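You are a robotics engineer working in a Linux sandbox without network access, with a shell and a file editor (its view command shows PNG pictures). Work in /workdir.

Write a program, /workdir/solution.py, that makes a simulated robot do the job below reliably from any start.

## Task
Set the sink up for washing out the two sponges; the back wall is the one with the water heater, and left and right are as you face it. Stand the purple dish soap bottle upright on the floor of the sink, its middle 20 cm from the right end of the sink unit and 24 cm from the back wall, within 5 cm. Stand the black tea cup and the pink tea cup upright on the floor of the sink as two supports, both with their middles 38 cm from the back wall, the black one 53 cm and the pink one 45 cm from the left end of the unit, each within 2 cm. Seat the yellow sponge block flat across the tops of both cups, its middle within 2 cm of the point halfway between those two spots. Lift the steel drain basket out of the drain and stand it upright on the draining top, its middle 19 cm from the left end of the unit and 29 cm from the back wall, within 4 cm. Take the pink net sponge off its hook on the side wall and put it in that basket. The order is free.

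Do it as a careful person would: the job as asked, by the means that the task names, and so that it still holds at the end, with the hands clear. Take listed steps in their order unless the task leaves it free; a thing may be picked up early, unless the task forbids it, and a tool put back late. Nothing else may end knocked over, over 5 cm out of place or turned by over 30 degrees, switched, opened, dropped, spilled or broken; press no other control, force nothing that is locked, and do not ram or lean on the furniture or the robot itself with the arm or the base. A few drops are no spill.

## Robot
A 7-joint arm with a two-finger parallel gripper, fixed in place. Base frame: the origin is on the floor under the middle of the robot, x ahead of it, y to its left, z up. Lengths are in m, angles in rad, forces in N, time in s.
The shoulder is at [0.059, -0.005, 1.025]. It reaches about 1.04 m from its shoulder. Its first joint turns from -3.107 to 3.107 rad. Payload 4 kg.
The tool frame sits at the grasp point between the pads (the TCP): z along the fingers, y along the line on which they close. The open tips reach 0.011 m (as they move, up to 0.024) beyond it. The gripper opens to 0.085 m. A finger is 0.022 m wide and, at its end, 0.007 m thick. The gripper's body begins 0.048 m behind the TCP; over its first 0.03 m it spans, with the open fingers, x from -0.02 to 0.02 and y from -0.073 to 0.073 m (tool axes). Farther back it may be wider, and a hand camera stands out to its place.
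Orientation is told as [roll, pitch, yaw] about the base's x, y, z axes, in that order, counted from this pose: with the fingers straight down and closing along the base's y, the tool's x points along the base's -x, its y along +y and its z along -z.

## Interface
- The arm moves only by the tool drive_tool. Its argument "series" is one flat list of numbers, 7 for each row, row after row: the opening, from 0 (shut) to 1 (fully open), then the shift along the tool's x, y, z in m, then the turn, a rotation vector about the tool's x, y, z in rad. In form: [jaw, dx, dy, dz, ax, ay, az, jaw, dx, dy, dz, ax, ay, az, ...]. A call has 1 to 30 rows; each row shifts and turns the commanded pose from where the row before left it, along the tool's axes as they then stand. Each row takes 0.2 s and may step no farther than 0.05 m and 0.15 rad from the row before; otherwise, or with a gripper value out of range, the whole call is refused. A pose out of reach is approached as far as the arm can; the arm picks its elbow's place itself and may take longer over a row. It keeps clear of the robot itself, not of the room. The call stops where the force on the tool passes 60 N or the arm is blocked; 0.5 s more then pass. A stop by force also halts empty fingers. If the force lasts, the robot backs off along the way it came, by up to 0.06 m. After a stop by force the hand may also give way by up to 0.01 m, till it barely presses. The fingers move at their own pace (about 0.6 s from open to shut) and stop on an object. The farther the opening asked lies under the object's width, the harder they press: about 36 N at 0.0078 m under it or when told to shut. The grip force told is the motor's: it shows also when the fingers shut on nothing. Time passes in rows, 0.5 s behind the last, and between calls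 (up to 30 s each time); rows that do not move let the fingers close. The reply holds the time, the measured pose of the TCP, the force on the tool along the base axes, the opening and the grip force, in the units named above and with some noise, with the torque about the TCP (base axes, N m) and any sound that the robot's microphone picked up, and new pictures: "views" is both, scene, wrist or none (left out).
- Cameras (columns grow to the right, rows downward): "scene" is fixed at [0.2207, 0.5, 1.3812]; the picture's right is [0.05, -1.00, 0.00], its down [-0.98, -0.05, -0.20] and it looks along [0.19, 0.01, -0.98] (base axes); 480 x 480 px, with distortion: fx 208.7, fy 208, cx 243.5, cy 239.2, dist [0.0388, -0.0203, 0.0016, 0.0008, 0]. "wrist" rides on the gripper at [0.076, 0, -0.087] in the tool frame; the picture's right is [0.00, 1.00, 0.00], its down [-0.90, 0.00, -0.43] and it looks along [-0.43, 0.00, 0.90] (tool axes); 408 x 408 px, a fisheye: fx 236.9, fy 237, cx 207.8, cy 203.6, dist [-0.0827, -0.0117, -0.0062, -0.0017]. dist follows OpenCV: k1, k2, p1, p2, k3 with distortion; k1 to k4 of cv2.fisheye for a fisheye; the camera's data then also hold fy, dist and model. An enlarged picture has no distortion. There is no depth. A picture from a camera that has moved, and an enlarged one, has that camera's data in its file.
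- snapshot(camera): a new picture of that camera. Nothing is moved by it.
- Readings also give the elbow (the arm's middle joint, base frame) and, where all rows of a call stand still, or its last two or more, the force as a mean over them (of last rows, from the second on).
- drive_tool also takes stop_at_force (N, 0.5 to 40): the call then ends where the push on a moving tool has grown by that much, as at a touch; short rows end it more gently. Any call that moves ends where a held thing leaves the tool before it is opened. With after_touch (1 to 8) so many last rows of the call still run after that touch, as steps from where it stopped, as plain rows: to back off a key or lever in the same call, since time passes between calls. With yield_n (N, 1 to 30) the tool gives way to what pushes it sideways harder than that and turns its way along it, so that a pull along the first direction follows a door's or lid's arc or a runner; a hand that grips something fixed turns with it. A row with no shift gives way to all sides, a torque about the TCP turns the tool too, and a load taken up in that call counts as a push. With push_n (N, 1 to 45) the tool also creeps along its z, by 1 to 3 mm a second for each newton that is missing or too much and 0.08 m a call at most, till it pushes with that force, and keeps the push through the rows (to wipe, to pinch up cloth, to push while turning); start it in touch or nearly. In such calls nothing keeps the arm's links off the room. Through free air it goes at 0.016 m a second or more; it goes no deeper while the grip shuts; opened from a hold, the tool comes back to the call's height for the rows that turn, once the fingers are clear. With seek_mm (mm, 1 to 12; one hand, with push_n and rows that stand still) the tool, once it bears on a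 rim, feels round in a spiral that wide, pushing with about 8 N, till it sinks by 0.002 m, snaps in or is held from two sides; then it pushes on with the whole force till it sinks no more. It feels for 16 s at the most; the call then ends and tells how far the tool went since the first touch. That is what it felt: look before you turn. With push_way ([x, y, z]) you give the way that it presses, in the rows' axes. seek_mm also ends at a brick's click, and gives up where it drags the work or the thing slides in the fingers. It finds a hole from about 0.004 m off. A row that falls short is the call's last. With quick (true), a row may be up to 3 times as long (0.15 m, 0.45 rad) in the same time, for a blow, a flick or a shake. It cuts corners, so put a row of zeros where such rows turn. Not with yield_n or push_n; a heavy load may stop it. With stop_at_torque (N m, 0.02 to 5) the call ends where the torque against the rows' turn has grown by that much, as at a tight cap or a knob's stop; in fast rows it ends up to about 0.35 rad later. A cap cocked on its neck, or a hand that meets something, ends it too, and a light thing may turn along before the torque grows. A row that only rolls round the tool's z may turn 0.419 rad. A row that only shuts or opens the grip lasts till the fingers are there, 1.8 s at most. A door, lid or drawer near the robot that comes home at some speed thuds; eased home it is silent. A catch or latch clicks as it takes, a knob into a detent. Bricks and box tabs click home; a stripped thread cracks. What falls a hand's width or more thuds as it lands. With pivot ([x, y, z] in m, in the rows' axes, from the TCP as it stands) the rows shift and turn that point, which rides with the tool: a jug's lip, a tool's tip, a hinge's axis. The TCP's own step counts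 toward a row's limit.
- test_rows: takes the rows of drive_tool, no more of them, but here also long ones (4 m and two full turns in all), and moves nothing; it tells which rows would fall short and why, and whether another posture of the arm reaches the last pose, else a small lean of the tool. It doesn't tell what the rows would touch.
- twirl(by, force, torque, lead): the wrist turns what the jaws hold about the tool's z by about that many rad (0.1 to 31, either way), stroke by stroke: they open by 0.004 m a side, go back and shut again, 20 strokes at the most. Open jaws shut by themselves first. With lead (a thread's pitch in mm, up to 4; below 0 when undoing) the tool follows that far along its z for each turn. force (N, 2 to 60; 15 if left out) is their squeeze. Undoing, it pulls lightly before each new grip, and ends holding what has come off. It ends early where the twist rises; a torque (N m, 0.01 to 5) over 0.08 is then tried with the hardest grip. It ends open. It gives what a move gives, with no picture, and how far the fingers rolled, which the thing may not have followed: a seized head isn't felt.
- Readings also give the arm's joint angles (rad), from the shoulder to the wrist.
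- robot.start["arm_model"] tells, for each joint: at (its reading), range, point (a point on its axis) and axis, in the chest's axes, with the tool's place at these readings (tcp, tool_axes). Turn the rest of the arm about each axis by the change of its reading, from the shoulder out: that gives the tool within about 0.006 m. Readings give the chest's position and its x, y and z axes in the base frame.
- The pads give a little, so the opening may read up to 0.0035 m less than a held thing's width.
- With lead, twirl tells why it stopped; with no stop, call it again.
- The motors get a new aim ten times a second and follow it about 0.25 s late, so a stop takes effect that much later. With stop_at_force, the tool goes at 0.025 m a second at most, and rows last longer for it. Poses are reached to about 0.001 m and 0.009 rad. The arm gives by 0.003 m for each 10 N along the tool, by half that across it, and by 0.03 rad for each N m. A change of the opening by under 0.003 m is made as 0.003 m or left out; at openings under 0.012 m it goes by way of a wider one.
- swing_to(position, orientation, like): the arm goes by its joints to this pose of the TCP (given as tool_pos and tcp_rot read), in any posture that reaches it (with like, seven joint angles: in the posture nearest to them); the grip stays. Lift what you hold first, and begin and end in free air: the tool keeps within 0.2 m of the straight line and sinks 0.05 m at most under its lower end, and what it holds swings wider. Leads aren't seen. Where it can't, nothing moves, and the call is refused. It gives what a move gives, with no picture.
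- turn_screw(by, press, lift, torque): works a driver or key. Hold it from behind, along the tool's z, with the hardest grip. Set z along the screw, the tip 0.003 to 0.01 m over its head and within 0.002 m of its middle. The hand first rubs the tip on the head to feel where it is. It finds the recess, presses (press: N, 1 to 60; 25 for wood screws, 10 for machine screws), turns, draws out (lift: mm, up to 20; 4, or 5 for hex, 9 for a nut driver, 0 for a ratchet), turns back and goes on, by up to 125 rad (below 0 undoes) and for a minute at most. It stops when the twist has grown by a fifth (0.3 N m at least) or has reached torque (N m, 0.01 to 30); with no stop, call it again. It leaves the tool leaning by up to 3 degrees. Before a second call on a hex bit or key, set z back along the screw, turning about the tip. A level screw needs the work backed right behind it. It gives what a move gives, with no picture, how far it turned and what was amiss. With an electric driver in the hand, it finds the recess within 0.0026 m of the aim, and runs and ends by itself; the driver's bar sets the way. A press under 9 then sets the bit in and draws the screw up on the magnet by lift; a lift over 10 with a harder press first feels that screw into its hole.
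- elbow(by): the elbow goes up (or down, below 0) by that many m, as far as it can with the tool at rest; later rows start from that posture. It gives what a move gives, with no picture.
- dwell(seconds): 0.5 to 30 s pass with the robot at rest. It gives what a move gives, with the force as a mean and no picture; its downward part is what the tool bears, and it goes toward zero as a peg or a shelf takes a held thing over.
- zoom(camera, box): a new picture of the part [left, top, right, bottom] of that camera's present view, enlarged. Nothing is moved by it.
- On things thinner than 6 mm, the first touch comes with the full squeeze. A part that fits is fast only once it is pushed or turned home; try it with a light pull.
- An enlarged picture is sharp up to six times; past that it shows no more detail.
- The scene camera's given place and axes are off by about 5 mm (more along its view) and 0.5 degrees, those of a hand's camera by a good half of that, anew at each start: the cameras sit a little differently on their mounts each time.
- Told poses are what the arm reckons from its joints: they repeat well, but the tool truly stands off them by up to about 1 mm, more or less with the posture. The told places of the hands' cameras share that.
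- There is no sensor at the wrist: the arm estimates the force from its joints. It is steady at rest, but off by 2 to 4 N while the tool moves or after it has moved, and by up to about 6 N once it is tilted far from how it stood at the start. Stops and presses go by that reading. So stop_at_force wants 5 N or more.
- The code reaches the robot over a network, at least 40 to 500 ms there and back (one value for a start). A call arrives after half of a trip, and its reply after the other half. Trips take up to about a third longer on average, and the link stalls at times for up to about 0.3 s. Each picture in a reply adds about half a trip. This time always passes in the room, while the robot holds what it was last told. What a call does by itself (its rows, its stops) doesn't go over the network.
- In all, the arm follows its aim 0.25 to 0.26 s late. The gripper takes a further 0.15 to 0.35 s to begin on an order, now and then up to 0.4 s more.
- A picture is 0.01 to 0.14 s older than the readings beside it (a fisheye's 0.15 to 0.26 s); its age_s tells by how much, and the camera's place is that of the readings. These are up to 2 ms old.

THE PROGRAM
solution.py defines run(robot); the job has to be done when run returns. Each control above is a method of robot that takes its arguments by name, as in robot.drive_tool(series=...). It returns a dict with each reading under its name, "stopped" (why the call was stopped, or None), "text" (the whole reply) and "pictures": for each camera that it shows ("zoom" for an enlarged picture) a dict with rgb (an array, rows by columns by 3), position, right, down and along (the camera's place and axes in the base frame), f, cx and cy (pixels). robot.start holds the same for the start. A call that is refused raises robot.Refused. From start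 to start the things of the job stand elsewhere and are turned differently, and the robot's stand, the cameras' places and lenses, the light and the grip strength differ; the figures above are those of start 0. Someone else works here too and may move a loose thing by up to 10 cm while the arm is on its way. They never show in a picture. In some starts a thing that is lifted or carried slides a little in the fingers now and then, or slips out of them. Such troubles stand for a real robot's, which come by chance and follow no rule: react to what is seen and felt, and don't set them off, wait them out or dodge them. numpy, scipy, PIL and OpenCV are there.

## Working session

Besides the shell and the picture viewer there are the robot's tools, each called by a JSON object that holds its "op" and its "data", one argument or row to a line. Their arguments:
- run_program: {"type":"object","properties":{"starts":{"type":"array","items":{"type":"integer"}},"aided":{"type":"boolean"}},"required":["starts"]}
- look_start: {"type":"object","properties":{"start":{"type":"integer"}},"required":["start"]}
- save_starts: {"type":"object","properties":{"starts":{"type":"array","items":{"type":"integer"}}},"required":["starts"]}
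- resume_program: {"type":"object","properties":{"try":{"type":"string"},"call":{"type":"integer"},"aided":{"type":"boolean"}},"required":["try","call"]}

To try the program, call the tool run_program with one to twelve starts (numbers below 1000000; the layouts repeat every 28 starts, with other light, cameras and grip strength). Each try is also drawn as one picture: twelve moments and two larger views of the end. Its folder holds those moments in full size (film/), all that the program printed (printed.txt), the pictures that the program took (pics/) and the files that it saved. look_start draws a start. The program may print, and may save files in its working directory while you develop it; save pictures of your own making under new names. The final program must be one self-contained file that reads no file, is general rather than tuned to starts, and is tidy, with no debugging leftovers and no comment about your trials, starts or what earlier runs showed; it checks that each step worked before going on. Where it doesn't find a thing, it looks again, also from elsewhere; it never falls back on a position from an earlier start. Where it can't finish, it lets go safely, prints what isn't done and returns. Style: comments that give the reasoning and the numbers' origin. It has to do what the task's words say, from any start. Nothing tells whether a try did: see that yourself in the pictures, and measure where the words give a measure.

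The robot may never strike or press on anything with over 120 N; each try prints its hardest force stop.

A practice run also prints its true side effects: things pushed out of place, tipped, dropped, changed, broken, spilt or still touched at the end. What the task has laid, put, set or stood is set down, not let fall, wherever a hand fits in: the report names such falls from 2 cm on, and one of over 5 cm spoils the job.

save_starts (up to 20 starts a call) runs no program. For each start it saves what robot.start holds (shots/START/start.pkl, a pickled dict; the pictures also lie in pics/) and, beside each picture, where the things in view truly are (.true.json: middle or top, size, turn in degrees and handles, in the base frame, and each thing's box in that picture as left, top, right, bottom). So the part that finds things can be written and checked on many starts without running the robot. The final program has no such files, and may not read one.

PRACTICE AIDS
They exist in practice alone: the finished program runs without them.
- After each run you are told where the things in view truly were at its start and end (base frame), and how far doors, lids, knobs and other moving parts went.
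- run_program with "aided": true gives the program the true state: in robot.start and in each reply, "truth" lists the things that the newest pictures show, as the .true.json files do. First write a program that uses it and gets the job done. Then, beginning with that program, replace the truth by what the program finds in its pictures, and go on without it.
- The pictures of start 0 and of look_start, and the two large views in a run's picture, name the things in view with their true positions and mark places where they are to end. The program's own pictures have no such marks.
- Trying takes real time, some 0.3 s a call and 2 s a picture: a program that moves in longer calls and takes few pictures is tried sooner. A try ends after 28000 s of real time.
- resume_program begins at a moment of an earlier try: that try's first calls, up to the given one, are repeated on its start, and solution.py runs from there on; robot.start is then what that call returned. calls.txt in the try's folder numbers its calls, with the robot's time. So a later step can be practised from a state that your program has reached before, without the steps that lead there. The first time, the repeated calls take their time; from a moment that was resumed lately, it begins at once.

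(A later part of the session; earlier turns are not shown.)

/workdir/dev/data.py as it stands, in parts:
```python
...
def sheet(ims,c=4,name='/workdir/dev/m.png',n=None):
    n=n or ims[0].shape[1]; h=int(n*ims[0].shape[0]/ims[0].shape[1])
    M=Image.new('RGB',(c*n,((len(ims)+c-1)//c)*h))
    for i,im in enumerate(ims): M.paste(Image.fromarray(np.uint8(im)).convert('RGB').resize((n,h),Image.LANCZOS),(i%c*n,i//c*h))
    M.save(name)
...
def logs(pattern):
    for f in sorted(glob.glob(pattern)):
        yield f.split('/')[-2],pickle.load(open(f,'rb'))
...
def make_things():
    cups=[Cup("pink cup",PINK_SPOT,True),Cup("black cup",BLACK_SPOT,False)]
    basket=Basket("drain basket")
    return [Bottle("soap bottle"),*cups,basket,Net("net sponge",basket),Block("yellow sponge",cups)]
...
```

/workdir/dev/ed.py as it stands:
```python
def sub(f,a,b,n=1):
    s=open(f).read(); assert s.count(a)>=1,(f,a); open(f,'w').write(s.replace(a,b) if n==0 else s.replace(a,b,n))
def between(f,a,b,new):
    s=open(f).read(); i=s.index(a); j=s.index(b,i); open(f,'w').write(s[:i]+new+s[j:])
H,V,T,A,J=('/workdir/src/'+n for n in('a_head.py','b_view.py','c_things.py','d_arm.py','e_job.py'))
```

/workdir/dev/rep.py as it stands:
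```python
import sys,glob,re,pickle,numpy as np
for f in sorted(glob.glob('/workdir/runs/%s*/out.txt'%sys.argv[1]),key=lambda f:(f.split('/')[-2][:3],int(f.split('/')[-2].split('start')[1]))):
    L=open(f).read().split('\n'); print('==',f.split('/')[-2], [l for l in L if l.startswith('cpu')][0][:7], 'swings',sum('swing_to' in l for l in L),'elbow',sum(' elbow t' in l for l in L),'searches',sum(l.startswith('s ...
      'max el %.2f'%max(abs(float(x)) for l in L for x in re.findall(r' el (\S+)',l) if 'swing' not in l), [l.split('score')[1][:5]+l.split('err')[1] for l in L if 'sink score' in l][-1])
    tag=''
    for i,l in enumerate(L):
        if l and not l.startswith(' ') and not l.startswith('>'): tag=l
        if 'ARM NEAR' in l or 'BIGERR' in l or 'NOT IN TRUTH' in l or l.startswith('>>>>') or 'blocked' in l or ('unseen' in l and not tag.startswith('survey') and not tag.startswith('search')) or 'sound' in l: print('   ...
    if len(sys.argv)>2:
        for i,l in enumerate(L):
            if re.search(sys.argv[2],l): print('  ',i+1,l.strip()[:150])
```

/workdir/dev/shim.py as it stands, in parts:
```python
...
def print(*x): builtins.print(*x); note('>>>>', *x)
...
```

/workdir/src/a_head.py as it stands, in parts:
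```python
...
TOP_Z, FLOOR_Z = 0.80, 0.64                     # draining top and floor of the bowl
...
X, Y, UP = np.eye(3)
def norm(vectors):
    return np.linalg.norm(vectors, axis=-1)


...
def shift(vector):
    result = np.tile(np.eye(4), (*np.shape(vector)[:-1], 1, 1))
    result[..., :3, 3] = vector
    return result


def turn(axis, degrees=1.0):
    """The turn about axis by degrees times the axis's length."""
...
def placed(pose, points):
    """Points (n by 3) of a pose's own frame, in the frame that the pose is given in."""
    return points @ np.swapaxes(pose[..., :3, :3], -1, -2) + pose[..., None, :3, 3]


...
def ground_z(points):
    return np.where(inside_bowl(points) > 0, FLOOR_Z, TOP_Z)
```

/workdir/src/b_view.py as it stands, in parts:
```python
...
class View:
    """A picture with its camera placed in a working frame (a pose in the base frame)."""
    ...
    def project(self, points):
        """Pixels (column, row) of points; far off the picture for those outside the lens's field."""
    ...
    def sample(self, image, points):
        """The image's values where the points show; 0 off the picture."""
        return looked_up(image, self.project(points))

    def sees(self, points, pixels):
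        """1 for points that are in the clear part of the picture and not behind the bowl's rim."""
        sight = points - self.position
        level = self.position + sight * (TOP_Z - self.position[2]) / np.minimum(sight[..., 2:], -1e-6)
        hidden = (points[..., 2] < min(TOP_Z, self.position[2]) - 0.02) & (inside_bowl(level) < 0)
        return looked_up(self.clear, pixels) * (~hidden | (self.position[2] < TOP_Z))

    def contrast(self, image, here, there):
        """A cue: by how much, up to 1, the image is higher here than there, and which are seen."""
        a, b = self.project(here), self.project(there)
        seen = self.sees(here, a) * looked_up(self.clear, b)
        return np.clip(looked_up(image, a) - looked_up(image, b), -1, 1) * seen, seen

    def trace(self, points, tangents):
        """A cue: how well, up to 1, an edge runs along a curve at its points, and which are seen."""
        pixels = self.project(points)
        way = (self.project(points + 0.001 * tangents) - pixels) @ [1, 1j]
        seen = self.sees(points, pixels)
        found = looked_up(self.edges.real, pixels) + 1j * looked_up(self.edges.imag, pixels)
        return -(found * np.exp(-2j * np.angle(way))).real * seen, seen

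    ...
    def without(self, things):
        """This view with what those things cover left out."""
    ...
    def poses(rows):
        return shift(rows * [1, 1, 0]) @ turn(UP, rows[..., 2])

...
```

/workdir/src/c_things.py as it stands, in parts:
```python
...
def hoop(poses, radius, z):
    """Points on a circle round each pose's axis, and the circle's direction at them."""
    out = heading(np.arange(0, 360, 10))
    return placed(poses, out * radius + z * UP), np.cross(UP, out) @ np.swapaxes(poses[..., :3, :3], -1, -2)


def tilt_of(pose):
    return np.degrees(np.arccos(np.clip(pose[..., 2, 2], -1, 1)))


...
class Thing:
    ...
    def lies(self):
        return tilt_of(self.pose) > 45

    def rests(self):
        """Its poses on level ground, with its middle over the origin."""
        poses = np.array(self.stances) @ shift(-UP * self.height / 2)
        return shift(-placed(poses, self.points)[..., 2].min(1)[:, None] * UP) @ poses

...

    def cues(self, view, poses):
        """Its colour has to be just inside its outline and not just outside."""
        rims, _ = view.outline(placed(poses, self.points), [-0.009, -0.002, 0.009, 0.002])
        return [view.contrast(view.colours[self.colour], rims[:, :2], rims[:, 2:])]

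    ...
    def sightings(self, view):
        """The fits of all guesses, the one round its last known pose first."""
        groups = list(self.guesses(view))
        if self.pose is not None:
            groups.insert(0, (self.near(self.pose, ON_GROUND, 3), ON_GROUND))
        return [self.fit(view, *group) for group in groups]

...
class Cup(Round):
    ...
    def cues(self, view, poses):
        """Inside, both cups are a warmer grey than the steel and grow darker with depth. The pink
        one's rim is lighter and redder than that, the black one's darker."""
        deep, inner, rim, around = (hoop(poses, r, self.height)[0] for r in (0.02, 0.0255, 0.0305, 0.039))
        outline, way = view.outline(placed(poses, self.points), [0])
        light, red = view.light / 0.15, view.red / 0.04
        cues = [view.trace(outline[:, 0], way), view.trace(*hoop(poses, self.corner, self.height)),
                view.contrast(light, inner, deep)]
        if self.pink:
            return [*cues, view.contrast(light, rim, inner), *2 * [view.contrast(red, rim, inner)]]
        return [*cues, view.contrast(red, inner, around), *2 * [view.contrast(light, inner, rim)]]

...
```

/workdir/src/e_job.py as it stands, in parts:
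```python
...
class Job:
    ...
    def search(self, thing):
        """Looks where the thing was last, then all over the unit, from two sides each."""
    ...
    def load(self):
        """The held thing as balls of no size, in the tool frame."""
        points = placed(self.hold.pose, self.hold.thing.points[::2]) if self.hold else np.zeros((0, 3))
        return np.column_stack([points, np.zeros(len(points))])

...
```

{"op": "run_program", "data": {
  "starts": [28,29],
  "aided": true
}}

```text
start 28: the program ran to its end; ended at 265 s after 119 calls; force stops 0; side effects: dish soap tipped; yunomi tipped; yunomi tipped; picture: runs/021_start28/film.png
truly, at the start (base frame, m): dish soap bottle middle [0.152, 0.668, 0.894], turned 136.0 degrees; sink bowl top [0.485, 0.35, 0.64], turned -45.0 degrees; tea cup middle [-0.014, 0.664, 0.839], turned -88.0 degrees; tea cup middle [0.141, 0.566, 0.839], turned -45.0 degrees; kitchen sponge middle [0.516, 0.205, 0.655]; drain basket middle [0.52, 0.382, 0.588], turned -25.0 degrees; draining top top [0.127, 0.651, 0.8], turned -45.0 degrees; net sponge middle [0.662, 0.066, 1.163], turned -40.0 degrees; heater outlet lever middle [0.513, 0.409, 0.94], turned to 0.0 degrees (shut 0.0, open 70.0); heater outlet hose middle [0.483, 0.523, 0.988], turned to 0.0 degrees (shut 0.0, open 40.0); heater ignition button middle [0.451, 0.593, 1.093], slid to -0.0 (shut 0.0, open 0.005); heater temperature dial middle [0.462, 0.604, 1.093], turned to 100.0 degrees (shut 0.0, open 200.0); heater capacity slider middle [0.459, 0.647, 1.018], slid to 0.032 (shut 0.0, open 0.032); cold tap spout middle [0.675, 0.415, 0.922], turned to 0.0 degrees (shut 0.0, open 100.0); cold tap handle middle [0.693, 0.502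, 1.042], turned to 0.0 degrees (shut 0.0, open 150.0)
truly, at the end (base frame, m): dish soap bottle middle [0.193, 0.689, 0.82], turned 45.0 degrees; sink bowl top [0.485, 0.35, 0.64], turned -45.0 degrees; tea cup middle [0.385, 0.433, 0.67], turned 49.0 degrees; tea cup middle [0.104, 0.543, 0.83], turned -134.0 degrees; kitchen sponge middle [0.516, 0.205, 0.655]; drain basket middle [0.52, 0.382, 0.588], turned -25.0 degrees; draining top top [0.127, 0.651, 0.8], turned -45.0 degrees; net sponge middle [0.662, 0.066, 1.163], turned -40.0 degrees; heater ignition button middle [0.451, 0.593, 1.093], slid to -0.0 (shut 0.0, open 0.005); heater temperature dial middle [0.462, 0.604, 1.093], turned to 100.0 degrees (shut 0.0, open 200.0); heater outlet hose middle [0.483, 0.523, 0.988], turned to 0.0 degrees (shut 0.0, open 40.0); heater capacity slider middle [0.459, 0.647, 1.018], slid to 0.032 (shut 0.0, open 0.032); heater battery drawer middle [0.392, 0.781, 1.076], slid to 0.0 (shut 0.0, open 0.085); heater outlet lever middle [0.513, 0.409, 0.94], turned to 0.0 degrees (shut 0.0, open 70.0); spare gas cock middle [0.295, 0.836, 0.897], turned to 0.0 degrees (shut 0.0, open 90.0); heater gas cock middle [0.233, 0.898, 1.007], turned to 90.0 degrees (shut 0.0, open 90.0)
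truly, parts that move: heater outlet lever turns from 0 (shut) to 70 (open) degrees: 0 at the start, 0 to 0 on the way, 0 at the end; heater outlet hose turns from 0 (shut) to 40 (open) degrees: 0 at the start, 0 to 0 on the way, 0 at the end; heater ignition button slides from 0 (shut) to 5 (open) mm: -0 at the start, -0 to -0 on the way, -0 at the end; heater temperature dial turns from 0 (shut) to 200 (open) degrees: 100 at the start, 100 to 100 on the way, 100 at the end; heater capacity slider slides from 0 (shut) to 32 (open) mm: 32 at the start, 32 to 32 on the way, 32 at the end; cold tap spout turns from 0 (shut) to 100 (open) degrees: 0 at the start, 0 to 0 on the way, 0 at the end; cold tap handle turns from 0 (shut) to 150 (open) degrees: 0 at the start, 0 to 0 on the way, 0 at the end; heater battery drawer slides from 0 (shut) to 85 (open) mm: 0 at the start, 0 to 0 on the way, 0 at the end

start 29: the program ran to its end; ended at 92 s after 46 calls; force stops 0; side effects: yunomi tipped; picture: runs/021_start29/film.png
truly, at the start (base frame, m): dish soap bottle middle [0.118, 0.767, 0.894], turned 49.0 degrees; sink bowl top [0.52, 0.385, 0.64], turned -45.0 degrees; tea cup middle [0.065, 0.692, 0.839], turned 52.0 degrees; tea cup middle [0.225, 0.564, 0.839], turned 112.0 degrees; kitchen sponge middle [0.551, 0.241, 0.655]; drain basket middle [0.556, 0.417, 0.588], turned -25.0 degrees; draining top top [0.162, 0.686, 0.8], turned -45.0 degrees; net sponge middle [0.697, 0.101, 1.163], turned -40.0 degrees; heater outlet lever middle [0.549, 0.444, 0.94], turned to 0.0 degrees (shut 0.0, open 70.0)
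truly, at the end (base frame, m): dish soap bottle middle [0.118, 0.767, 0.894], turned 49.0 degrees; sink bowl top [0.52, 0.385, 0.64], turned -45.0 degrees; tea cup middle [0.065, 0.692, 0.839], turned 52.0 degrees; tea cup middle [0.41, 0.456, 0.67], turned 47.0 degrees; kitchen sponge middle [0.551, 0.241, 0.655]; drain basket middle [0.556, 0.417, 0.588], turned -25.0 degrees; draining top top [0.162, 0.686, 0.8], turned -45.0 degrees; net sponge middle [0.697, 0.101, 1.163], turned -40.0 degrees; heater outlet hose middle [0.518, 0.559, 0.988], turned to 0.0 degrees (shut 0.0, open 40.0); heater ignition button middle [0.486, 0.628, 1.093], slid to -0.0 (shut 0.0, open 0.005); heater capacity slider middle [0.494, 0.683, 1.018], slid to 0.032 (shut 0.0, open 0.032); heater temperature dial middle [0.497, 0.639, 1.093], turned to 100.0 degrees (shut 0.0, open 200.0); cold tap spout middle [0.711, 0.45, 0.922], turned to 0.0 degrees (shut 0.0, open 100.0); heater water valve middle [0.69, 0.576, 1.049], turned to 180.0 degrees (shut 0.0, open 180.0); spare gas cock middle [0.33, 0.872, 0.897], turned to 0.0 degrees (shut 0.0, open 90.0); heater battery drawer middle [0.427, 0.816, 1.076], slid to 0.0 (shut 0.0, open 0.085)
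truly, parts that move: heater outlet lever turns from 0 (shut) to 70 (open) degrees: 0 at the start, 0 to 0 on the way, 0 at the end; heater outlet hose turns from 0 (shut) to 40 (open) degrees: 0 at the start, 0 to 0 on the way, 0 at the end; heater ignition button slides from 0 (shut) to 5 (open) mm: -0 at the start, -0 to -0 on the way, -0 at the end; heater temperature dial turns from 0 (shut) to 200 (open) degrees: 100 at the start, 100 to 100 on the way, 100 at the end; heater capacity slider slides from 0 (shut) to 32 (open) mm: 32 at the start, 32 to 32 on the way, 32 at the end; cold tap spout turns from 0 (shut) to 100 (open) degrees: 0 at the start, 0 to 0 on the way, 0 at the end; heater battery drawer slides from 0 (shut) to 85 (open) mm: 0 at the start, 0 to 0 on the way, 0 at the end; spare gas cock turns from 0 (shut) to 90 (open) degrees: 0 at the start, 0 to 0 on the way, 0 at the end
Traceback (most recent call last):
  File "solution.py", line 1488, in run
    if 'before_run' in globals(): before_run(job)
                                  ~~~~~~~~~~^^^^^
  File "solution.py", line 1509, in before_run
    lay(job,p,[(-.13,-.02,FLOOR_Z)] if swap else [(-.41,-.13,TOP_Z)]); tour(job,p.middle)
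                                                                       ~~~~^^^^^^^^^^^^^^
  File "solution.py", line 1503, in tour
    for p in job.viewpoints(np.array(point),d): job.go(p); _G['tag']='tour'; job.arm.look()
                                                ~~~~~~^^^
  File "solution.py", line 1161, in go
    raise Trouble(stopped)
<run_path>.Trouble: the arm fell short
```

```bash
cd /workdir && python dev/rep.py 021 "LAID" | grep -v unseen; python - <<'EOF'
exec(open('/workdir/dev/data.py').read())
ims=[]
for run,L in logs('/workdir/runs/021*/log.pkl'):
    t=[(i,e) for i,e in enumerate(L) if e['tag']=='tour']; print(run,[i for i,e in t],len(L))
    ims+=[e['picture']['rgb'] for i,e in t][:14]
sheet(ims,7,n=270)
EOF
```

```text
== 021_start28 cpu 13. swings 1 elbow 10 searches 0 close_ins 3 max el 0.20  0.71 [-1.  1.]
   105 carry black cup | ARM NEAR 0.043 elbow [ 0.16 -0.2   1.13] wrist [0.12 0.03 0.92]
   107 carry black cup | ARM NEAR 0.042 elbow [ 0.11 -0.18  1.15] wrist [0.12 0.03 0.92]
   113 set_down black cup | ARM NEAR 0.042 elbow [ 0.11 -0.18  1.15] wrist [0.12 0.03 0.92]
   115 set_down black cup | ARM NEAR 0.046 elbow [ 0.12 -0.17  1.12] wrist [0.12 0.03 0.88]
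   118 let_go black cup | ARM NEAR 0.046 elbow [ 0.12 -0.17  1.12] wrist [0.12 0.03 0.88]
   120 let_go black cup | ARM NEAR 0.047 elbow [ 0.14 -0.19  1.14] wrist [0.19 0.04 0.94]
   164 carry soap bottle | ARM NEAR 0.032 elbow [-0.18 -0.23  1.26] wrist [-0.4  -0.    1.23]
   178 LAID soap bottle [[0.0 | ARM NEAR 0.033 elbow [-0.2  -0.28  1.31] wrist [-0.36 -0.02  1.25]
   61 LAID pink cup [[0.027, 0.055, 0.998, -0.449], [-0.866, 0.5, -0.004, -0.129], [-0.499, -0.864, 0.061, 0.827], [0.0, 0.0, 0.0, 1.0]]
   121 LAID black cup [[-0.054, 0.028, 0.998, -0.168], [-0.5, -0.866, -0.002, -0.019], [0.864, -0.499, 0.061, 0.667], [0.0, 0.0, 0.0, 1.0]]
   176 LAID soap bottle [[0.002, 0.0, 1.0, -0.544], [-1.0, -0.0, 0.002, 0.03], [0.0, -1.0, 0.0, 0.819], [0.0, 0.0, 0.0, 1.0]]
== 021_start29 cpu 8.5 swings 1 elbow 4 searches 0 close_ins 1 max el 0.18  0.75 [-6. -3.]
   28 pick pink cup | ARM NEAR 0.048 elbow [-0.3  -0.39  1.3 ] wrist [-0.54 -0.24  1.17]
   76 LAID pink cup [[0.053, | >>>> Traceback (most recent call last):
   61 LAID pink cup [[0.053, 0.03, 0.998, -0.17], [-0.5, 0.866, 0.001, -0.02], [-0.864, -0.499, 0.061, 0.667], [0.0, 0.0, 0.0, 1.0]]
021_start28 [10, 11, 12, 13, 20, 21, 22, 23, 30, 31, 32, 33, 34, 35] 36
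021_start29 [10, 11] 12
```

View /workdir/dev/m.png

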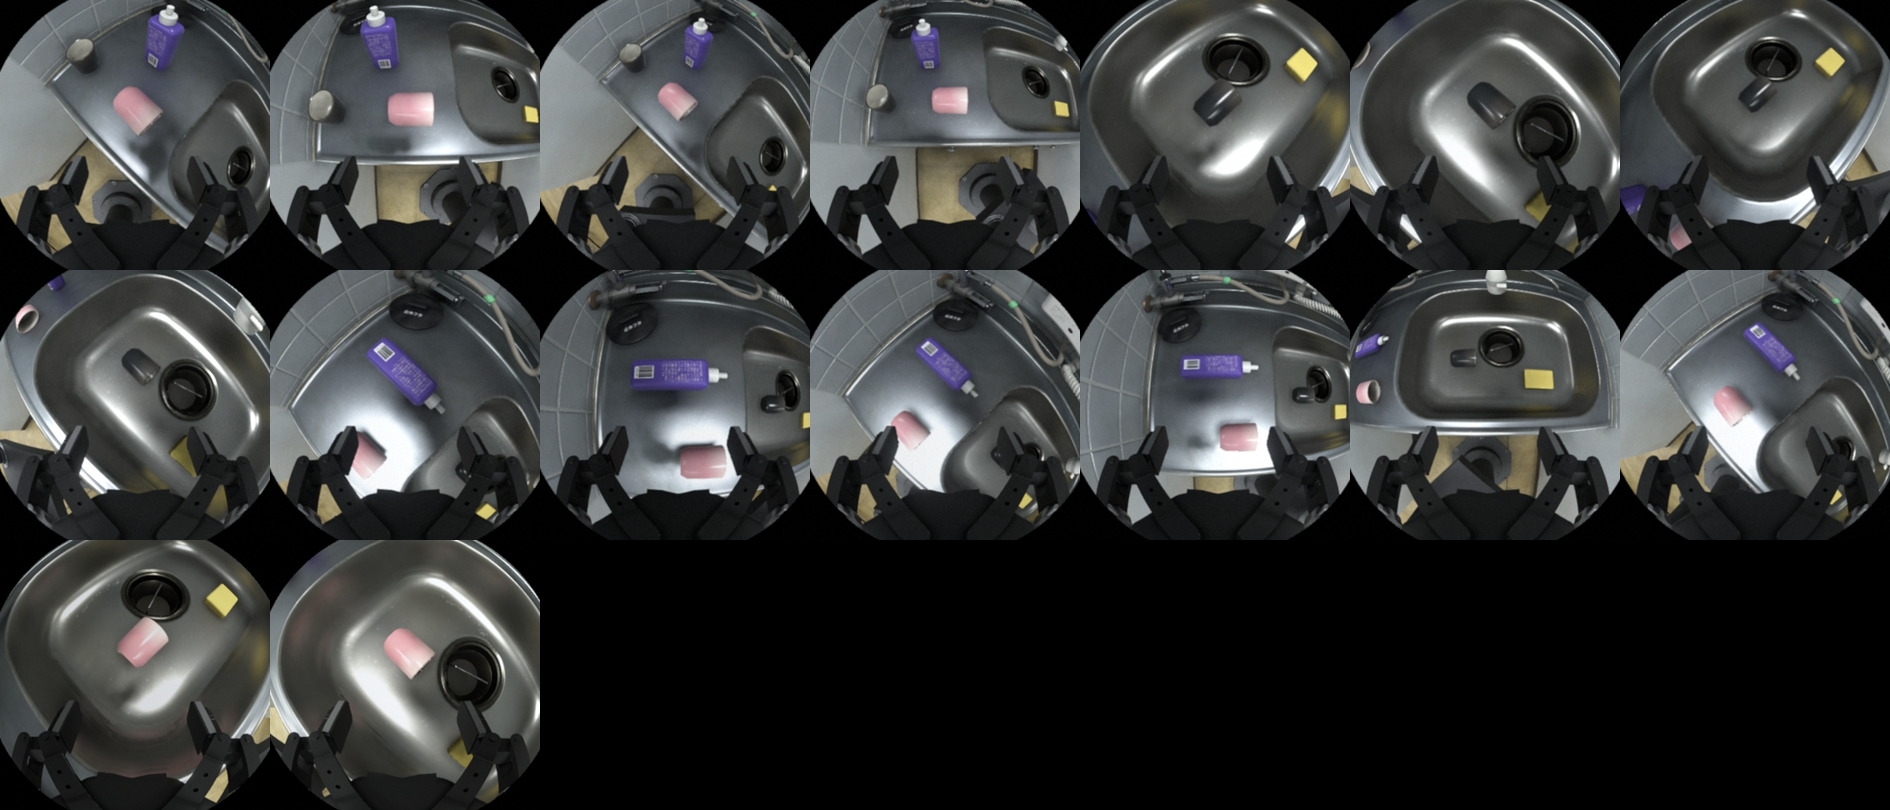

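```bash
cd /workdir && tail -n 22 runs/021_start29/out.txt | grep "#" | sed 's/gap.* q / q /' | cut -c1-200; python - <<'EOF'
exec(open('/workdir/dev/ed.py').read())
sub(T,'''        one's rim is lighter and redder than that, the black one's darker."""
        deep, inner, rim, around = (hoop(poses, r, self.height)[0] for r in (0.02, 0.0255, 0.0305, 0.039))
        outline, way = view.outline(placed(poses, self.points), [0])
        light, red = view.light / 0.15, view.red / 0.04
        cues = [view.trace(outline[:, 0], way), view.trace(*hoop(poses, self.corner, self.height)),
                view.contrast(light, inner, deep)]
''','''        one's rim is lighter and redder than that, the black one's darker."""
        rims, way = view.outline(placed(poses, self.points), [0, -0.003, 0.003])
        outline = view.trace(rims[:, 0], way)
        if tilt_of(poses[0]) > 45:
            return [outline, view.contrast(self.tone(view), rims[:, 1], rims[:, 2])]
        deep, inner, rim, around = (hoop(poses, r, self.height)[0] for r in (0.02, 0.0255, 0.0305, 0.039))
        light, red = view.light / 0.15, view.red / 0.04
        cues = [outline, view.trace(*hoop(poses, self.corner, self.height)), view.contrast(light, inner, deep)]
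''')
sub(T,'''    def cues(self, view, poses):
        """Inside, both cups''','''    def tone(self, view):
        """What sets its outside off from the steel: that is all that shows of a cup that lies."""
        return view.red / 0.08 if self.pink else (np.median(view.light) - view.light) / 0.25

    def promise(self, view, grid, stance):
        if tilt_of(stance) < 45:
            return super().promise(view, grid, stance)
        tone = view.sample(self.tone(view) * view.clear, grid)
        return cv2.GaussianBlur(tone, (0, 0), 6) - cv2.GaussianBlur(tone, (0, 0), 15)

    def cues(self, view, poses):
        """Inside, both cups''')
EOF
cat > dev/t_lie.py <<'EOF'
exec(open('/workdir/dev/data.py').read())
import sys,re
cases=[]
for run,L in logs('/workdir/runs/021*/log.pkl'):
    laid={}
    txt=open(f'/workdir/runs/{run}/out.txt').read().split('\n'); i=-1
    for l in txt:
        m=re.search(r'look (\d+) ',l)
        if m:
            i=int(m.group(1))
            if L[i]['tag']=='tour':
                for n,P in laid.items(): cases.append((run,i,L[i],n,P))
        if l.startswith('LAID'): n,r=l[5:].split(' [',1); laid[n]=np.array(eval('['+r))
L=pickle.load(open('/workdir/runs/015_start17/log.pkl','rb'))
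for i in (39,40,41,42,44,45,46): cases.append(('015',i,L[i],'net sponge',shift([-.10,-.13,FLOOR_Z])@turn(UP,-8)@make_things()[4].rests()[0]))
for run,i,e,n,P in cases:
    ths=make_things(); th=[t for t in ths if t.name==n][0]; v=View(e['picture'],e['frame'],e['gap'])
    th.pose=P; m=th.middle; px=v.project(m[None]); 
    if v.sees(m[None],px)[0]<.9: continue
    for t in ths:
        if t is not th: t.pose=e['poses'][t.name]
    v=v.without([t for t in ths if t is not th]); th.pose=shift(m*[1,1,0]+[.05,0,ground_z(m)]); t0=time.time()
    R=sorted(th.sightings(v),key=lambda r:-r[1]); mid=lambda Q:placed(Q,UP[None]*th.height/2)[0]
    print(run,i,n,'dist %.2f'%norm(v.position-m),'%.1fs'%(time.time()-t0),' | '.join('%.2f tilt %.0f off %.0f ang %.0f'%(s,tilt_of(Q),1000*norm(mid(Q)-m),np.degrees(np.arccos(np.clip(Q[:3,2]@P[:3,2],-1,1)))) for Q,s in R[:3]))
EOF
python dev/t_lie.py
```

```text
  #40 look 11 tour
  #41 drive_tool t=86 [ -0.117  -0.095   0.876 105.386  24.465   0.376]  q [ 1.   0.4  0.2  2.  -0.6  0.3  0.8] el 0.02 
  #42 drive_tool t=88 [-0.173 -0.107  0.893 75.131 26.816 -1.008]  q [ 1.9  0.6  1.   2.  -0.6  0.4 -0.1] el 0.14 
  #43 elbow t=89 [-0.172 -0.107  0.893 75.131 26.816 -1.008]  q [ 1.9  0.6  1.   2.  -0.6  0.4 -0.1] el 0.14 
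  #44 drive_tool t=91 [-0.18  -0.109  0.896 70.795 26.929 -0.265]  q [ 2.   0.6  1.   2.  -0.6  0.5 -0.2] el 0.16 
  #45 elbow t=92 [-0.18  -0.108  0.896 70.795 26.929 -0.265]  q [ 2.   0.6  1.   2.  -0.6  0.5 -0.2] el 0.16 
  #46 drive_tool t=92 [-0.18  -0.109  0.898 71.311 26.872 -0.265]  q [ 2.   0.6  1.   2.  -0.6  0.5 -0.2] el 0.16 
021_start28 10 pink cup dist 0.30 0.3s 0.77 tilt 86 off 8 ang 4 | 0.31 tilt 0 off 384 ang 87 | 0.31 tilt 0 off 384 ang 87
021_start28 11 pink cup dist 0.30 0.3s 0.79 tilt 86 off 9 ang 2 | 0.32 tilt 0 off 375 ang 87 | 0.31 tilt 0 off 389 ang 87
021_start28 12 pink cup dist 0.38 0.3s 0.76 tilt 86 off 9 ang 1 | 0.24 tilt 0 off 422 ang 87 | 0.22 tilt 0 off 332 ang 87
021_start28 13 pink cup dist 0.38 0.3s 0.81 tilt 86 off 9 ang 1 | 0.29 tilt 0 off 410 ang 87 | 0.20 tilt 0 off 336 ang 87
021_start28 20 black cup dist 0.30 0.3s 0.36 tilt 86 off 16 ang 79 | 0.31 tilt 86 off 150 ang 8 | 0.28 tilt 86 off 215 ang 90
021_start28 21 black cup dist 0.30 0.3s 0.80 tilt 86 off 6 ang 1 | 0.45 tilt 86 off 159 ang 6 | 0.43 tilt 86 off 162 ang 6
021_start28 22 black cup dist 0.38 0.4s 0.75 tilt 86 off 8 ang 1 | 0.48 tilt 86 off 304 ang 51 | 0.42 tilt 86 off 299 ang 52
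021_start28 23 black cup dist 0.38 0.4s 0.79 tilt 86 off 7 ang 1 | 0.57 tilt 86 off 317 ang 128 | 0.35 tilt 86 off 118 ang 6
021_start28 30 pink cup dist 0.30 0.3s 0.54 tilt 86 off 6 ang 171 | 0.25 tilt 86 off 159 ang 4 | 0.25 tilt 0 off 215 ang 87
021_start28 30 soap bottle dist 0.30 0.1s 0.83 tilt 90 off 1 ang 0 | 0.47 tilt 0 off 81 ang 90 | 0.47 tilt 0 off 81 ang 90
021_start28 31 pink cup dist 0.29 0.3s 0.69 tilt 86 off 7 ang 1 | 0.33 tilt 0 off 385 ang 87 | 0.31 tilt 0 off 386 ang 87
021_start28 31 black cup dist 0.54 0.4s 0.66 tilt 86 off 6 ang 1 | 0.55 tilt 86 off 340 ang 2 | 0.48 tilt 86 off 436 ang 172
021_start28 31 soap bottle dist 0.30 0.1s 0.81 tilt 90 off 3 ang 1 | 0.39 tilt 90 off 15 ang 0 | 0.27 tilt 0 off 76 ang 90
021_start28 32 pink cup dist 0.36 0.3s 0.67 tilt 86 off 6 ang 1 | 0.20 tilt 0 off 305 ang 87 | 0.16 tilt 0 off 243 ang 87
021_start28 32 soap bottle dist 0.38 0.1s 0.80 tilt 90 off 0 ang 0 | 0.40 tilt 0 off 81 ang 90 | 0.40 tilt 0 off 81 ang 90
021_start28 33 pink cup dist 0.35 0.3s 0.74 tilt 86 off 7 ang 2 | 0.36 tilt 86 off 135 ang 173 | 0.33 tilt 0 off 396 ang 87
021_start28 33 black cup dist 0.60 0.4s 0.71 tilt 86 off 6 ang 1 | 0.54 tilt 86 off 343 ang 3 | 0.40 tilt 86 off 348 ang 173
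021_start28 33 soap bottle dist 0.38 0.1s 0.82 tilt 90 off 3 ang 1 | 0.38 tilt 90 off 13 ang 0 | 0.26 tilt 0 off 80 ang 90
021_start28 34 black cup dist 0.52 0.4s 0.68 tilt 86 off 7 ang 1 | 0.39 tilt 86 off 241 ang 173 | 0.32 tilt 86 off 342 ang 168
021_start28 35 pink cup dist 0.36 0.3s 0.66 tilt 86 off 8 ang 2 | 0.31 tilt 0 off 338 ang 87 | 0.18 tilt 0 off 233 ang 87
021_start28 35 soap bottle dist 0.40 0.1s 0.78 tilt 90 off 1 ang 0 | 0.40 tilt 90 off 9 ang 1 | 0.30 tilt 0 off 81 ang 90
021_start29 10 pink cup dist 0.30 0.2s 0.74 tilt 86 off 10 ang 1 | 0.21 tilt 86 off 313 ang 50 | 0.16 tilt 86 off 154 ang 51
021_start29 11 pink cup dist 0.30 0.2s 0.33 tilt 86 off 5 ang 49 | 0.22 tilt 86 off 162 ang 6 | 0.15 tilt 86 off 166 ang 50
015 39 net sponge dist 0.50 0.1s 0.47 tilt 90 off 168 ang 78 | 0.38 tilt 0 off 219 ang 90 | 0.32 tilt 90 off 27 ang 106
015 40 net sponge dist 0.50 0.1s 0.33 tilt 0 off 209 ang 90 | 0.29 tilt 90 off 35 ang 32 | 0.28 tilt 90 off 171 ang 80
015 41 net sponge dist 0.50 0.1s 0.44 tilt 90 off 160 ang 114 | 0.40 tilt 90 off 25 ang 177 | 0.38 tilt 0 off 207 ang 90
015 42 net sponge dist 0.58 0.2s 0.54 tilt 90 off 186 ang 88 | 0.54 tilt 90 off 186 ang 88 | 0.48 tilt 0 off 237 ang 90
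015 45 net sponge dist 0.63 0.1s 0.42 tilt 0 off 264 ang 90 | 0.38 tilt 90 off 36 ang 20 | 0.36 tilt 0 off 82 ang 90
```

```bash
cd /workdir; ls; wc -l src/*; cat src/a_head.py src/b_view.py
```

```text
dev
pics
runs
shots
solution.py
src
start0
  107 src/a_head.py
  243 src/b_view.py
  412 src/c_things.py
  253 src/d_arm.py
  394 src/e_job.py
 1409 total
"""Sets the sink up for washing out the two sponges.

The program first finds the sink unit in its pictures and from then on works in the unit's frame:
the origin is on the room's floor under the middle of the bowl, x runs to the right, y towards
the back wall and z up. Poses are 4 x 4 matrices. Lengths are in m and angles in degrees, except
where the robot wants rad.

Each thing is looked for, looked at again from close by and between the open fingers, gripped,
checked in the hand, carried low, set down by touch and looked at once more. Whatever is then
not as the task asks is taken up again.
"""
import contextlib
import copy

import cv2
import numpy as np
from numpy.linalg import inv
from scipy import ndimage, optimize
from scipy.spatial.transform import Rotation

# ------------------------------------------------------------------------------------------------
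# The sink unit and the task. The unit's dimensions were triangulated from hand-camera pictures.
# ------------------------------------------------------------------------------------------------
TOP_Z, FLOOR_Z = 0.80, 0.64                     # draining top and floor of the bowl
LEFT_END, RIGHT_END, BACK_WALL, FRONT_EDGE = -0.635, 0.354, 0.309, -0.243
BOWL_HALF, BOWL_CORNER = np.array([0.299, 0.203]), 0.108    # the rim, a rounded rectangle
DRAIN, DRAIN_RADIUS, FLANGE_RADIUS = np.array([0.002, 0.048]), 0.066, 0.085
DRAIN_SEAT_Z = 0.549                            # the basket's foot while it hangs in the drain

BOTTLE_SPOT = np.array([RIGHT_END - 0.20, BACK_WALL - 0.24, FLOOR_Z])
BLACK_SPOT = np.array([LEFT_END + 0.53, BACK_WALL - 0.38, FLOOR_Z])
PINK_SPOT = np.array([LEFT_END + 0.45, BACK_WALL - 0.38, FLOOR_Z])
BASKET_SPOT = np.array([LEFT_END + 0.19, BACK_WALL - 0.29, TOP_Z])


class Trouble(Exception):
    """A step did not work. The job goes on from what can then be seen."""


# ------------------------------------------------------------------------------------------------
# Geometry. Most of these work on whole arrays of points, angles or poses.
# ------------------------------------------------------------------------------------------------
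X, Y, UP = np.eye(3)


def norm(vectors):
    return np.linalg.norm(vectors, axis=-1)


def heading(degrees):
    """The level unit vector at that angle from x."""
    a = np.radians(degrees)
    return np.stack([np.cos(a), np.sin(a), np.zeros_like(a)], -1)


def bearing(vector):
    return np.degrees(np.arctan2(vector[..., 1], vector[..., 0]))


def wrapped(degrees):
    return (degrees + 180) % 360 - 180


def shift(vector):
    result = np.tile(np.eye(4), (*np.shape(vector)[:-1], 1, 1))
    result[..., :3, 3] = vector
    return result


def turn(axis, degrees=1.0):
    """The turn about axis by degrees times the axis's length."""
    vectors = np.radians(degrees)[..., None] * axis
    result = shift(0 * vectors)
    result[..., :3, :3] = Rotation.from_rotvec(vectors.reshape(-1, 3)).as_matrix().reshape(
        *vectors.shape, 3)
    return result


def turn_of(pose):
    """A pose's rotation vector, in degrees."""
    return Rotation.from_matrix(pose[..., :3, :3]).as_rotvec(degrees=True)


def placed(pose, points):
    """Points (n by 3) of a pose's own frame, in the frame that the pose is given in."""
    return points @ np.swapaxes(pose[..., :3, :3], -1, -2) + pose[..., None, :3, 3]


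def past_corner(a, b):
    """The signed distance from a convex edge, given those from the two faces that meet in it."""
    return np.hypot(np.maximum(a, 0), np.maximum(b, 0)) + np.minimum(np.maximum(a, b), 0)


def outside(points, half, corner):
    """How far the points lie outside a rounded rectangle about the origin, seen from above."""
    return past_corner(np.abs(points[..., 0]) - half[0] + corner,
                       np.abs(points[..., 1]) - half[1] + corner) - corner


def inside_bowl(points):
    return -outside(points, BOWL_HALF, BOWL_CORNER)


def ground_z(points):
    return np.where(inside_bowl(points) > 0, FLOOR_Z, TOP_Z)



# ------------------------------------------------------------------------------------------------
# Pictures
# ------------------------------------------------------------------------------------------------
class View:
    """A picture with its camera placed in a working frame (a pose in the base frame)."""

    def __init__(self, picture, frame, gap=None):
        """gap is the gripper's opening if the picture is the hand camera's, else None."""
        self.picture, self.gap = picture, gap
        self.position = (picture["position"] - frame[:3, 3]) @ frame[:3, :3]
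        self.axes = np.array([picture[k] for k in ("right", "down", "along")]) @ frame[:3, :3]
        self.focal = np.array([picture["f"], picture.get("fy", picture["f"])])
        self.centre = np.array([picture["cx"], picture["cy"]])
        self.fisheye = picture.get("model") == "fisheye"
        self.dist = np.array(picture.get("dist", np.zeros(5)), float)
        rgb = cv2.GaussianBlur(picture["rgb"].astype(np.float32), (0, 0), 0.7)
        self.clear = self._clear_pixels(rgb.shape[:2])
        clear = self.clear > 0
        # Logarithms make edges and colours independent of brightness; the 10 tames dark grain.
        self.log = np.log(rgb + 10)
        # Steel and tiles are grey and fill most of any picture, so the median is the colour cast.
        chroma = self.log[..., [0, 2]] - self.log[..., [1]]
        self.red, blue = np.moveaxis(chroma - np.median(chroma[clear], 0), -1, 0)
        self.light, self.edges = self.log.mean(-1), edges_of(self.log, clear)
        # The bottle's blue is 0.6, the block's -0.52 and the net's red 0.3. Their reflections in
        # the steel have less than half of that; the wooden floor is red too, but lacks blue.
        self.colours = {"purple": ramp(blue, 0.18, 0.4), "yellow": ramp(-blue, 0.2, 0.42),
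                        "pink": ramp(self.red, 0.1, 0.22) * (np.abs(blue - 0.07) < 0.17)}

    def _clear_pixels(self, shape):
        """1 where the picture shows the room well, 0 on the gripper and outside the lens's circle."""
        clear = np.ones(shape, np.float32)
        if self.fisheye:
            rows, cols = np.indices(shape)
            clear *= ramp(np.hypot(cols - self.centre[0], rows - self.centre[1]), 222, 175)
            # One half of the gripper's outline in this camera, with a margin for the camera's
            # mounting; the finger moves 1930 px for each metre that it closes.
            x = 1930 * self.gap / 2
            half = [(0, 334), (x - 32, 334), (x - 10, 280), (x - 10, 226), (x + 26, 226),
                    (x + 56, 274), (205, 274), (205, 408), (0, 408)]
            for side in (-1, 1):
                outline = [(self.centre[0] + side * max(a, 0), b) for a, b in half]
                cv2.fillPoly(clear, [np.int32(outline)], 0)
        return clear

    def project(self, points):
        """Pixels (column, row) of points; far off the picture for those outside the lens's field."""
        x, y, z = np.moveaxis((points - self.position) @ self.axes.T, -1, 0)
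        r = np.hypot(x, y) + 1e-9
        angle, k = np.arctan2(r, z), self.dist
        if self.fisheye:
            t = np.minimum(angle, 1.25)
            scale = t * np.polyval([*k[::-1], 1], t * t) / r
            flat = np.stack([x * scale, y * scale], -1)
        else:
            s = np.tan(np.minimum(angle, 1.05))
            a, b = x * s / r, y * s / r
            scale = np.polyval([k[4], k[1], k[0], 1], s * s)
            flat = np.stack([a * scale + 2 * k[2] * a * b + k[3] * (s * s + 2 * a * a),
                             b * scale + 2 * k[3] * a * b + k[2] * (s * s + 2 * b * b)], -1)
        return flat * self.focal + self.centre

    def sample(self, image, points):
        """The image's values where the points show; 0 off the picture."""
        return looked_up(image, self.project(points))

    def sees(self, points, pixels):
        """1 for points that are in the clear part of the picture and not behind the bowl's rim."""
        sight = points - self.position
        level = self.position + sight * (TOP_Z - self.position[2]) / np.minimum(sight[..., 2:], -1e-6)
        hidden = (points[..., 2] < min(TOP_Z, self.position[2]) - 0.02) & (inside_bowl(level) < 0)
        return looked_up(self.clear, pixels) * (~hidden | (self.position[2] < TOP_Z))

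    def contrast(self, image, here, there):
        """A cue: by how much, up to 1, the image is higher here than there, and which are seen."""
        a, b = self.project(here), self.project(there)
        seen = self.sees(here, a) * looked_up(self.clear, b)
        return np.clip(looked_up(image, a) - looked_up(image, b), -1, 1) * seen, seen

    def trace(self, points, tangents):
        """A cue: how well, up to 1, an edge runs along a curve at its points, and which are seen."""
        pixels = self.project(points)
        way = (self.project(points + 0.001 * tangents) - pixels) @ [1, 1j]
        seen = self.sees(points, pixels)
        found = looked_up(self.edges.real, pixels) + 1j * looked_up(self.edges.imag, pixels)
        return -(found * np.exp(-2j * np.angle(way))).real * seen, seen

    def outline(self, points, offsets):
        """The outlines of convex bodies (..., n, 3) as seen from here, widened by each of the
        offsets: points in space (..., offset, 48, 3), and the outline's direction at them."""
        middle = points.mean(-2, keepdims=True)
        sight = middle - self.position
        distance = norm(sight)[..., None]
        across = np.cross(sight, self.axes[0])
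        axes = np.concatenate([across, np.cross(sight, across), sight], -2)
        axes /= norm(axes)[..., None]
        local = (points - self.position) @ np.swapaxes(axes, -1, -2)
        flat = local[..., :2] * distance / np.maximum(local[..., 2:], 0.01)
        # In each direction the outline is where the first of the body's tangents is met.
        normals, rays = (heading(np.arange(n) * 360 / n)[:, :2] for n in (96, 48))
        slant = np.maximum(rays @ normals.T, 1e-3)
        lengths = (flat @ normals.T).max(-2)[..., None, :] / slant
        outward = normals[lengths.argmin(-1)]
        rim = (lengths.min(-1)[..., None] * rays)[..., None, :, :]
        rim = rim + np.reshape(offsets, (-1, 1, 1)) * outward[..., None, :, :]
        return (middle[..., None, :, :] + rim @ axes[..., None, :2, :],
                (outward[..., ::-1] * [-1, 1]) @ axes[..., :2, :])

    def without(self, things):
        """This view with what those things cover left out."""
        view = copy.copy(self)
        view.clear = self.clear.copy()
        for thing in things:
            if (thing.middle - self.position) @ self.axes[2] > 0.03:
                cv2.fillPoly(view.clear, [np.int32(self.project(c)) for c in thing.cover(self)], 0)
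        return view


def ramp(values, low, high):
    return np.clip((values - low) / (high - low), 0, 1)


def looked_up(image, pixels):
    rows = pixels.reshape(-1, *pixels.shape[-2:]).astype(np.float32)
    values = [cv2.remap(np.asarray(image, np.float32), rows[i:i + 30000], None, cv2.INTER_LINEAR)
              for i in range(0, len(rows), 30000)]      # OpenCV takes no more rows at once
    return np.concatenate(values).reshape(*pixels.shape[:-1], *image.shape[2:])


def plane_grid(middle, half, step):
    """A level grid of points around middle: rows run along y, columns along x."""
    nx, ny = np.round(np.broadcast_to(half, 2) / step).astype(int)
    x, y = np.meshgrid(np.arange(-nx, nx + 1) * step, np.arange(-ny, ny + 1) * step)
    return np.stack([x, y, 0 * x], -1) + middle


def edges_of(log_image, seen):
    """An image's edges as complex numbers with twice the angle of their normal.

    So light-to-dark and dark-to-light count alike: on steel either may show. The size saturates
    at 1, so that one highlight cannot outvote a whole faint outline.
    """
    gy, gx = np.gradient(log_image, axis=(0, 1))
    power = (gx * gx + gy * gy).mean(-1)
    faint = 2 * np.median(power[seen]) + 1e-4 if seen.any() else 1
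    return ((gx + 1j * gy) ** 2).mean(-1) / (power + faint) * seen


def edges_on_grid(view, grid):
    """The edges of the picture as laid onto a level grid, and where the grid is in view."""
    seen = ndimage.binary_erosion(view.sample(view.clear > 0, grid) > 0.99, iterations=2)
    return edges_of(cv2.GaussianBlur(view.sample(view.log, grid), (0, 0), 0.9), seen), 1.0 * seen


def circle(radius, middle=(0, 0), count=72):
    """Points on a circle and the angles of its normals there."""
    angles = np.arange(count) * 360 / count
    return heading(angles)[:, :2] * radius + middle, angles


def outline_votes(edges, outline, step):
    """For each grid point, the mean agreement of the edges with the outline laid there."""
    points, normals = outline
    reach = int(np.abs(points).max() / step) + 2
    kernel = np.zeros((2 * reach + 1,) * 2, complex)
    cells = tuple(np.round(points[:, ::-1] / step).astype(int).T + reach)
    np.add.at(kernel, cells, np.exp(2j * np.radians(normals)) / len(points))
    return sum(cv2.filter2D(np.float32(part(edges)), -1, np.float32(part(kernel)),
                            borderType=cv2.BORDER_CONSTANT) for part in (np.real, np.imag))


def climb(score, steps, halvings=4):
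    """Pattern search from 0 for the numbers with the highest score, which takes rows of them."""
    count = len(steps)
    pairs = [np.eye(count)[i] + s * np.eye(count)[j] for i in range(count) for j in range(i) for s in (-1, 1)]
    moves = np.array([*np.eye(count), *pairs]) * steps
    moves, best = np.vstack([np.zeros(count), moves, -moves]), np.zeros(count)
    for _ in range(halvings + 1):
        for _ in range(12):
            values = score(best + moves)
            best = best + moves[values.argmax()]
            if values.argmax() == 0:
                break
        moves = moves / 2
    return best, values.max()


# ------------------------------------------------------------------------------------------------
# Finding the sink unit
# ------------------------------------------------------------------------------------------------
def sink_outlines(yaw):
    """Outlines of the unit turned by yaw: the bowl's rim with the front edge, and the drain."""
    straight = BOWL_HALF - BOWL_CORNER
    arcs, normals = circle(BOWL_CORNER, count=68)
    points, normals = [arcs + np.sign(arcs) * straight], [normals]
    along, across = (np.arange(-h, h, 0.01) for h in straight)
    for y, xs in ((BOWL_HALF[1], along), (-BOWL_HALF[1], along),
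                  (FRONT_EDGE, np.arange(LEFT_END, RIGHT_END, 0.015))):
        points.append(np.column_stack([xs, 0 * xs + y]))
        normals.append(0 * xs + 90)
    for x in (BOWL_HALF[0], -BOWL_HALF[0]):
        points.append(np.column_stack([0 * across + x, across]))
        normals.append(0 * across)
    spin = turn(UP, yaw)[:2, :2]
    return [(p @ spin.T, n + yaw) for p, n in ((np.vstack(points), np.hstack(normals)),
                                               circle(FLANGE_RADIUS, DRAIN))]


# Each outline's level and weight: the rim is the longer one, the drain tells front from back.
SINK_LEVELS, SINK_WEIGHTS = (TOP_Z, FLOOR_Z), (0.7, 0.3)


def guess_sink(views):
    """The unit's pose, to a centimetre or two, from views in the base frame."""
    step = 0.008
    grids = [plane_grid(UP * z, 1.3, step) for z in SINK_LEVELS]    # the arm's reach and more
    edges = [sum(edges_on_grid(view, grid)[0] for view in views) for grid in grids]
    guesses = []
    for yaw in range(0, 360, 2):
        votes = sum(w * outline_votes(e, o, step) for w, e, o in zip(SINK_WEIGHTS, edges, sink_outlines(yaw)))
        votes[grids[0] @ heading(yaw + 90) < -FRONT_EDGE] = 0       # the robot stands in front of it
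        cell = np.unravel_index(votes.argmax(), votes.shape)
        guesses.append((votes[cell], shift(grids[0][cell] * [1, 1, 0]) @ turn(UP, yaw)))
    return max(guesses, key=lambda guess: guess[0])[1]


def fit_sink(view):
    """The unit's pose in a view's frame that is nearly the unit's, and how well it fits (0 to 1)."""
    def poses(rows):
        return shift(rows * [1, 1, 0]) @ turn(UP, rows[..., 2])

    def score(rows):
        total, frames = 0, poses(rows)
        for weight, z, (points, normals) in zip(SINK_WEIGHTS, SINK_LEVELS, sink_outlines(0)):
            points = placed(frames, np.column_stack([points, np.full(len(points), z)]))
            total += weight * view.trace(points, heading(normals + 90 + rows[:, 2:]))[0].mean(1)
        return total

    rows = (plane_grid(np.zeros(3), 0.021, 0.003) + np.arange(-4, 5).reshape(-1, 1, 1, 1) * UP).reshape(-1, 3)
    start = rows[score(rows).argmax()]
    change, value = climb(lambda changes: score(start + changes), [0.002, 0.002, 0.5], 2)
    return poses(start + change), value
```

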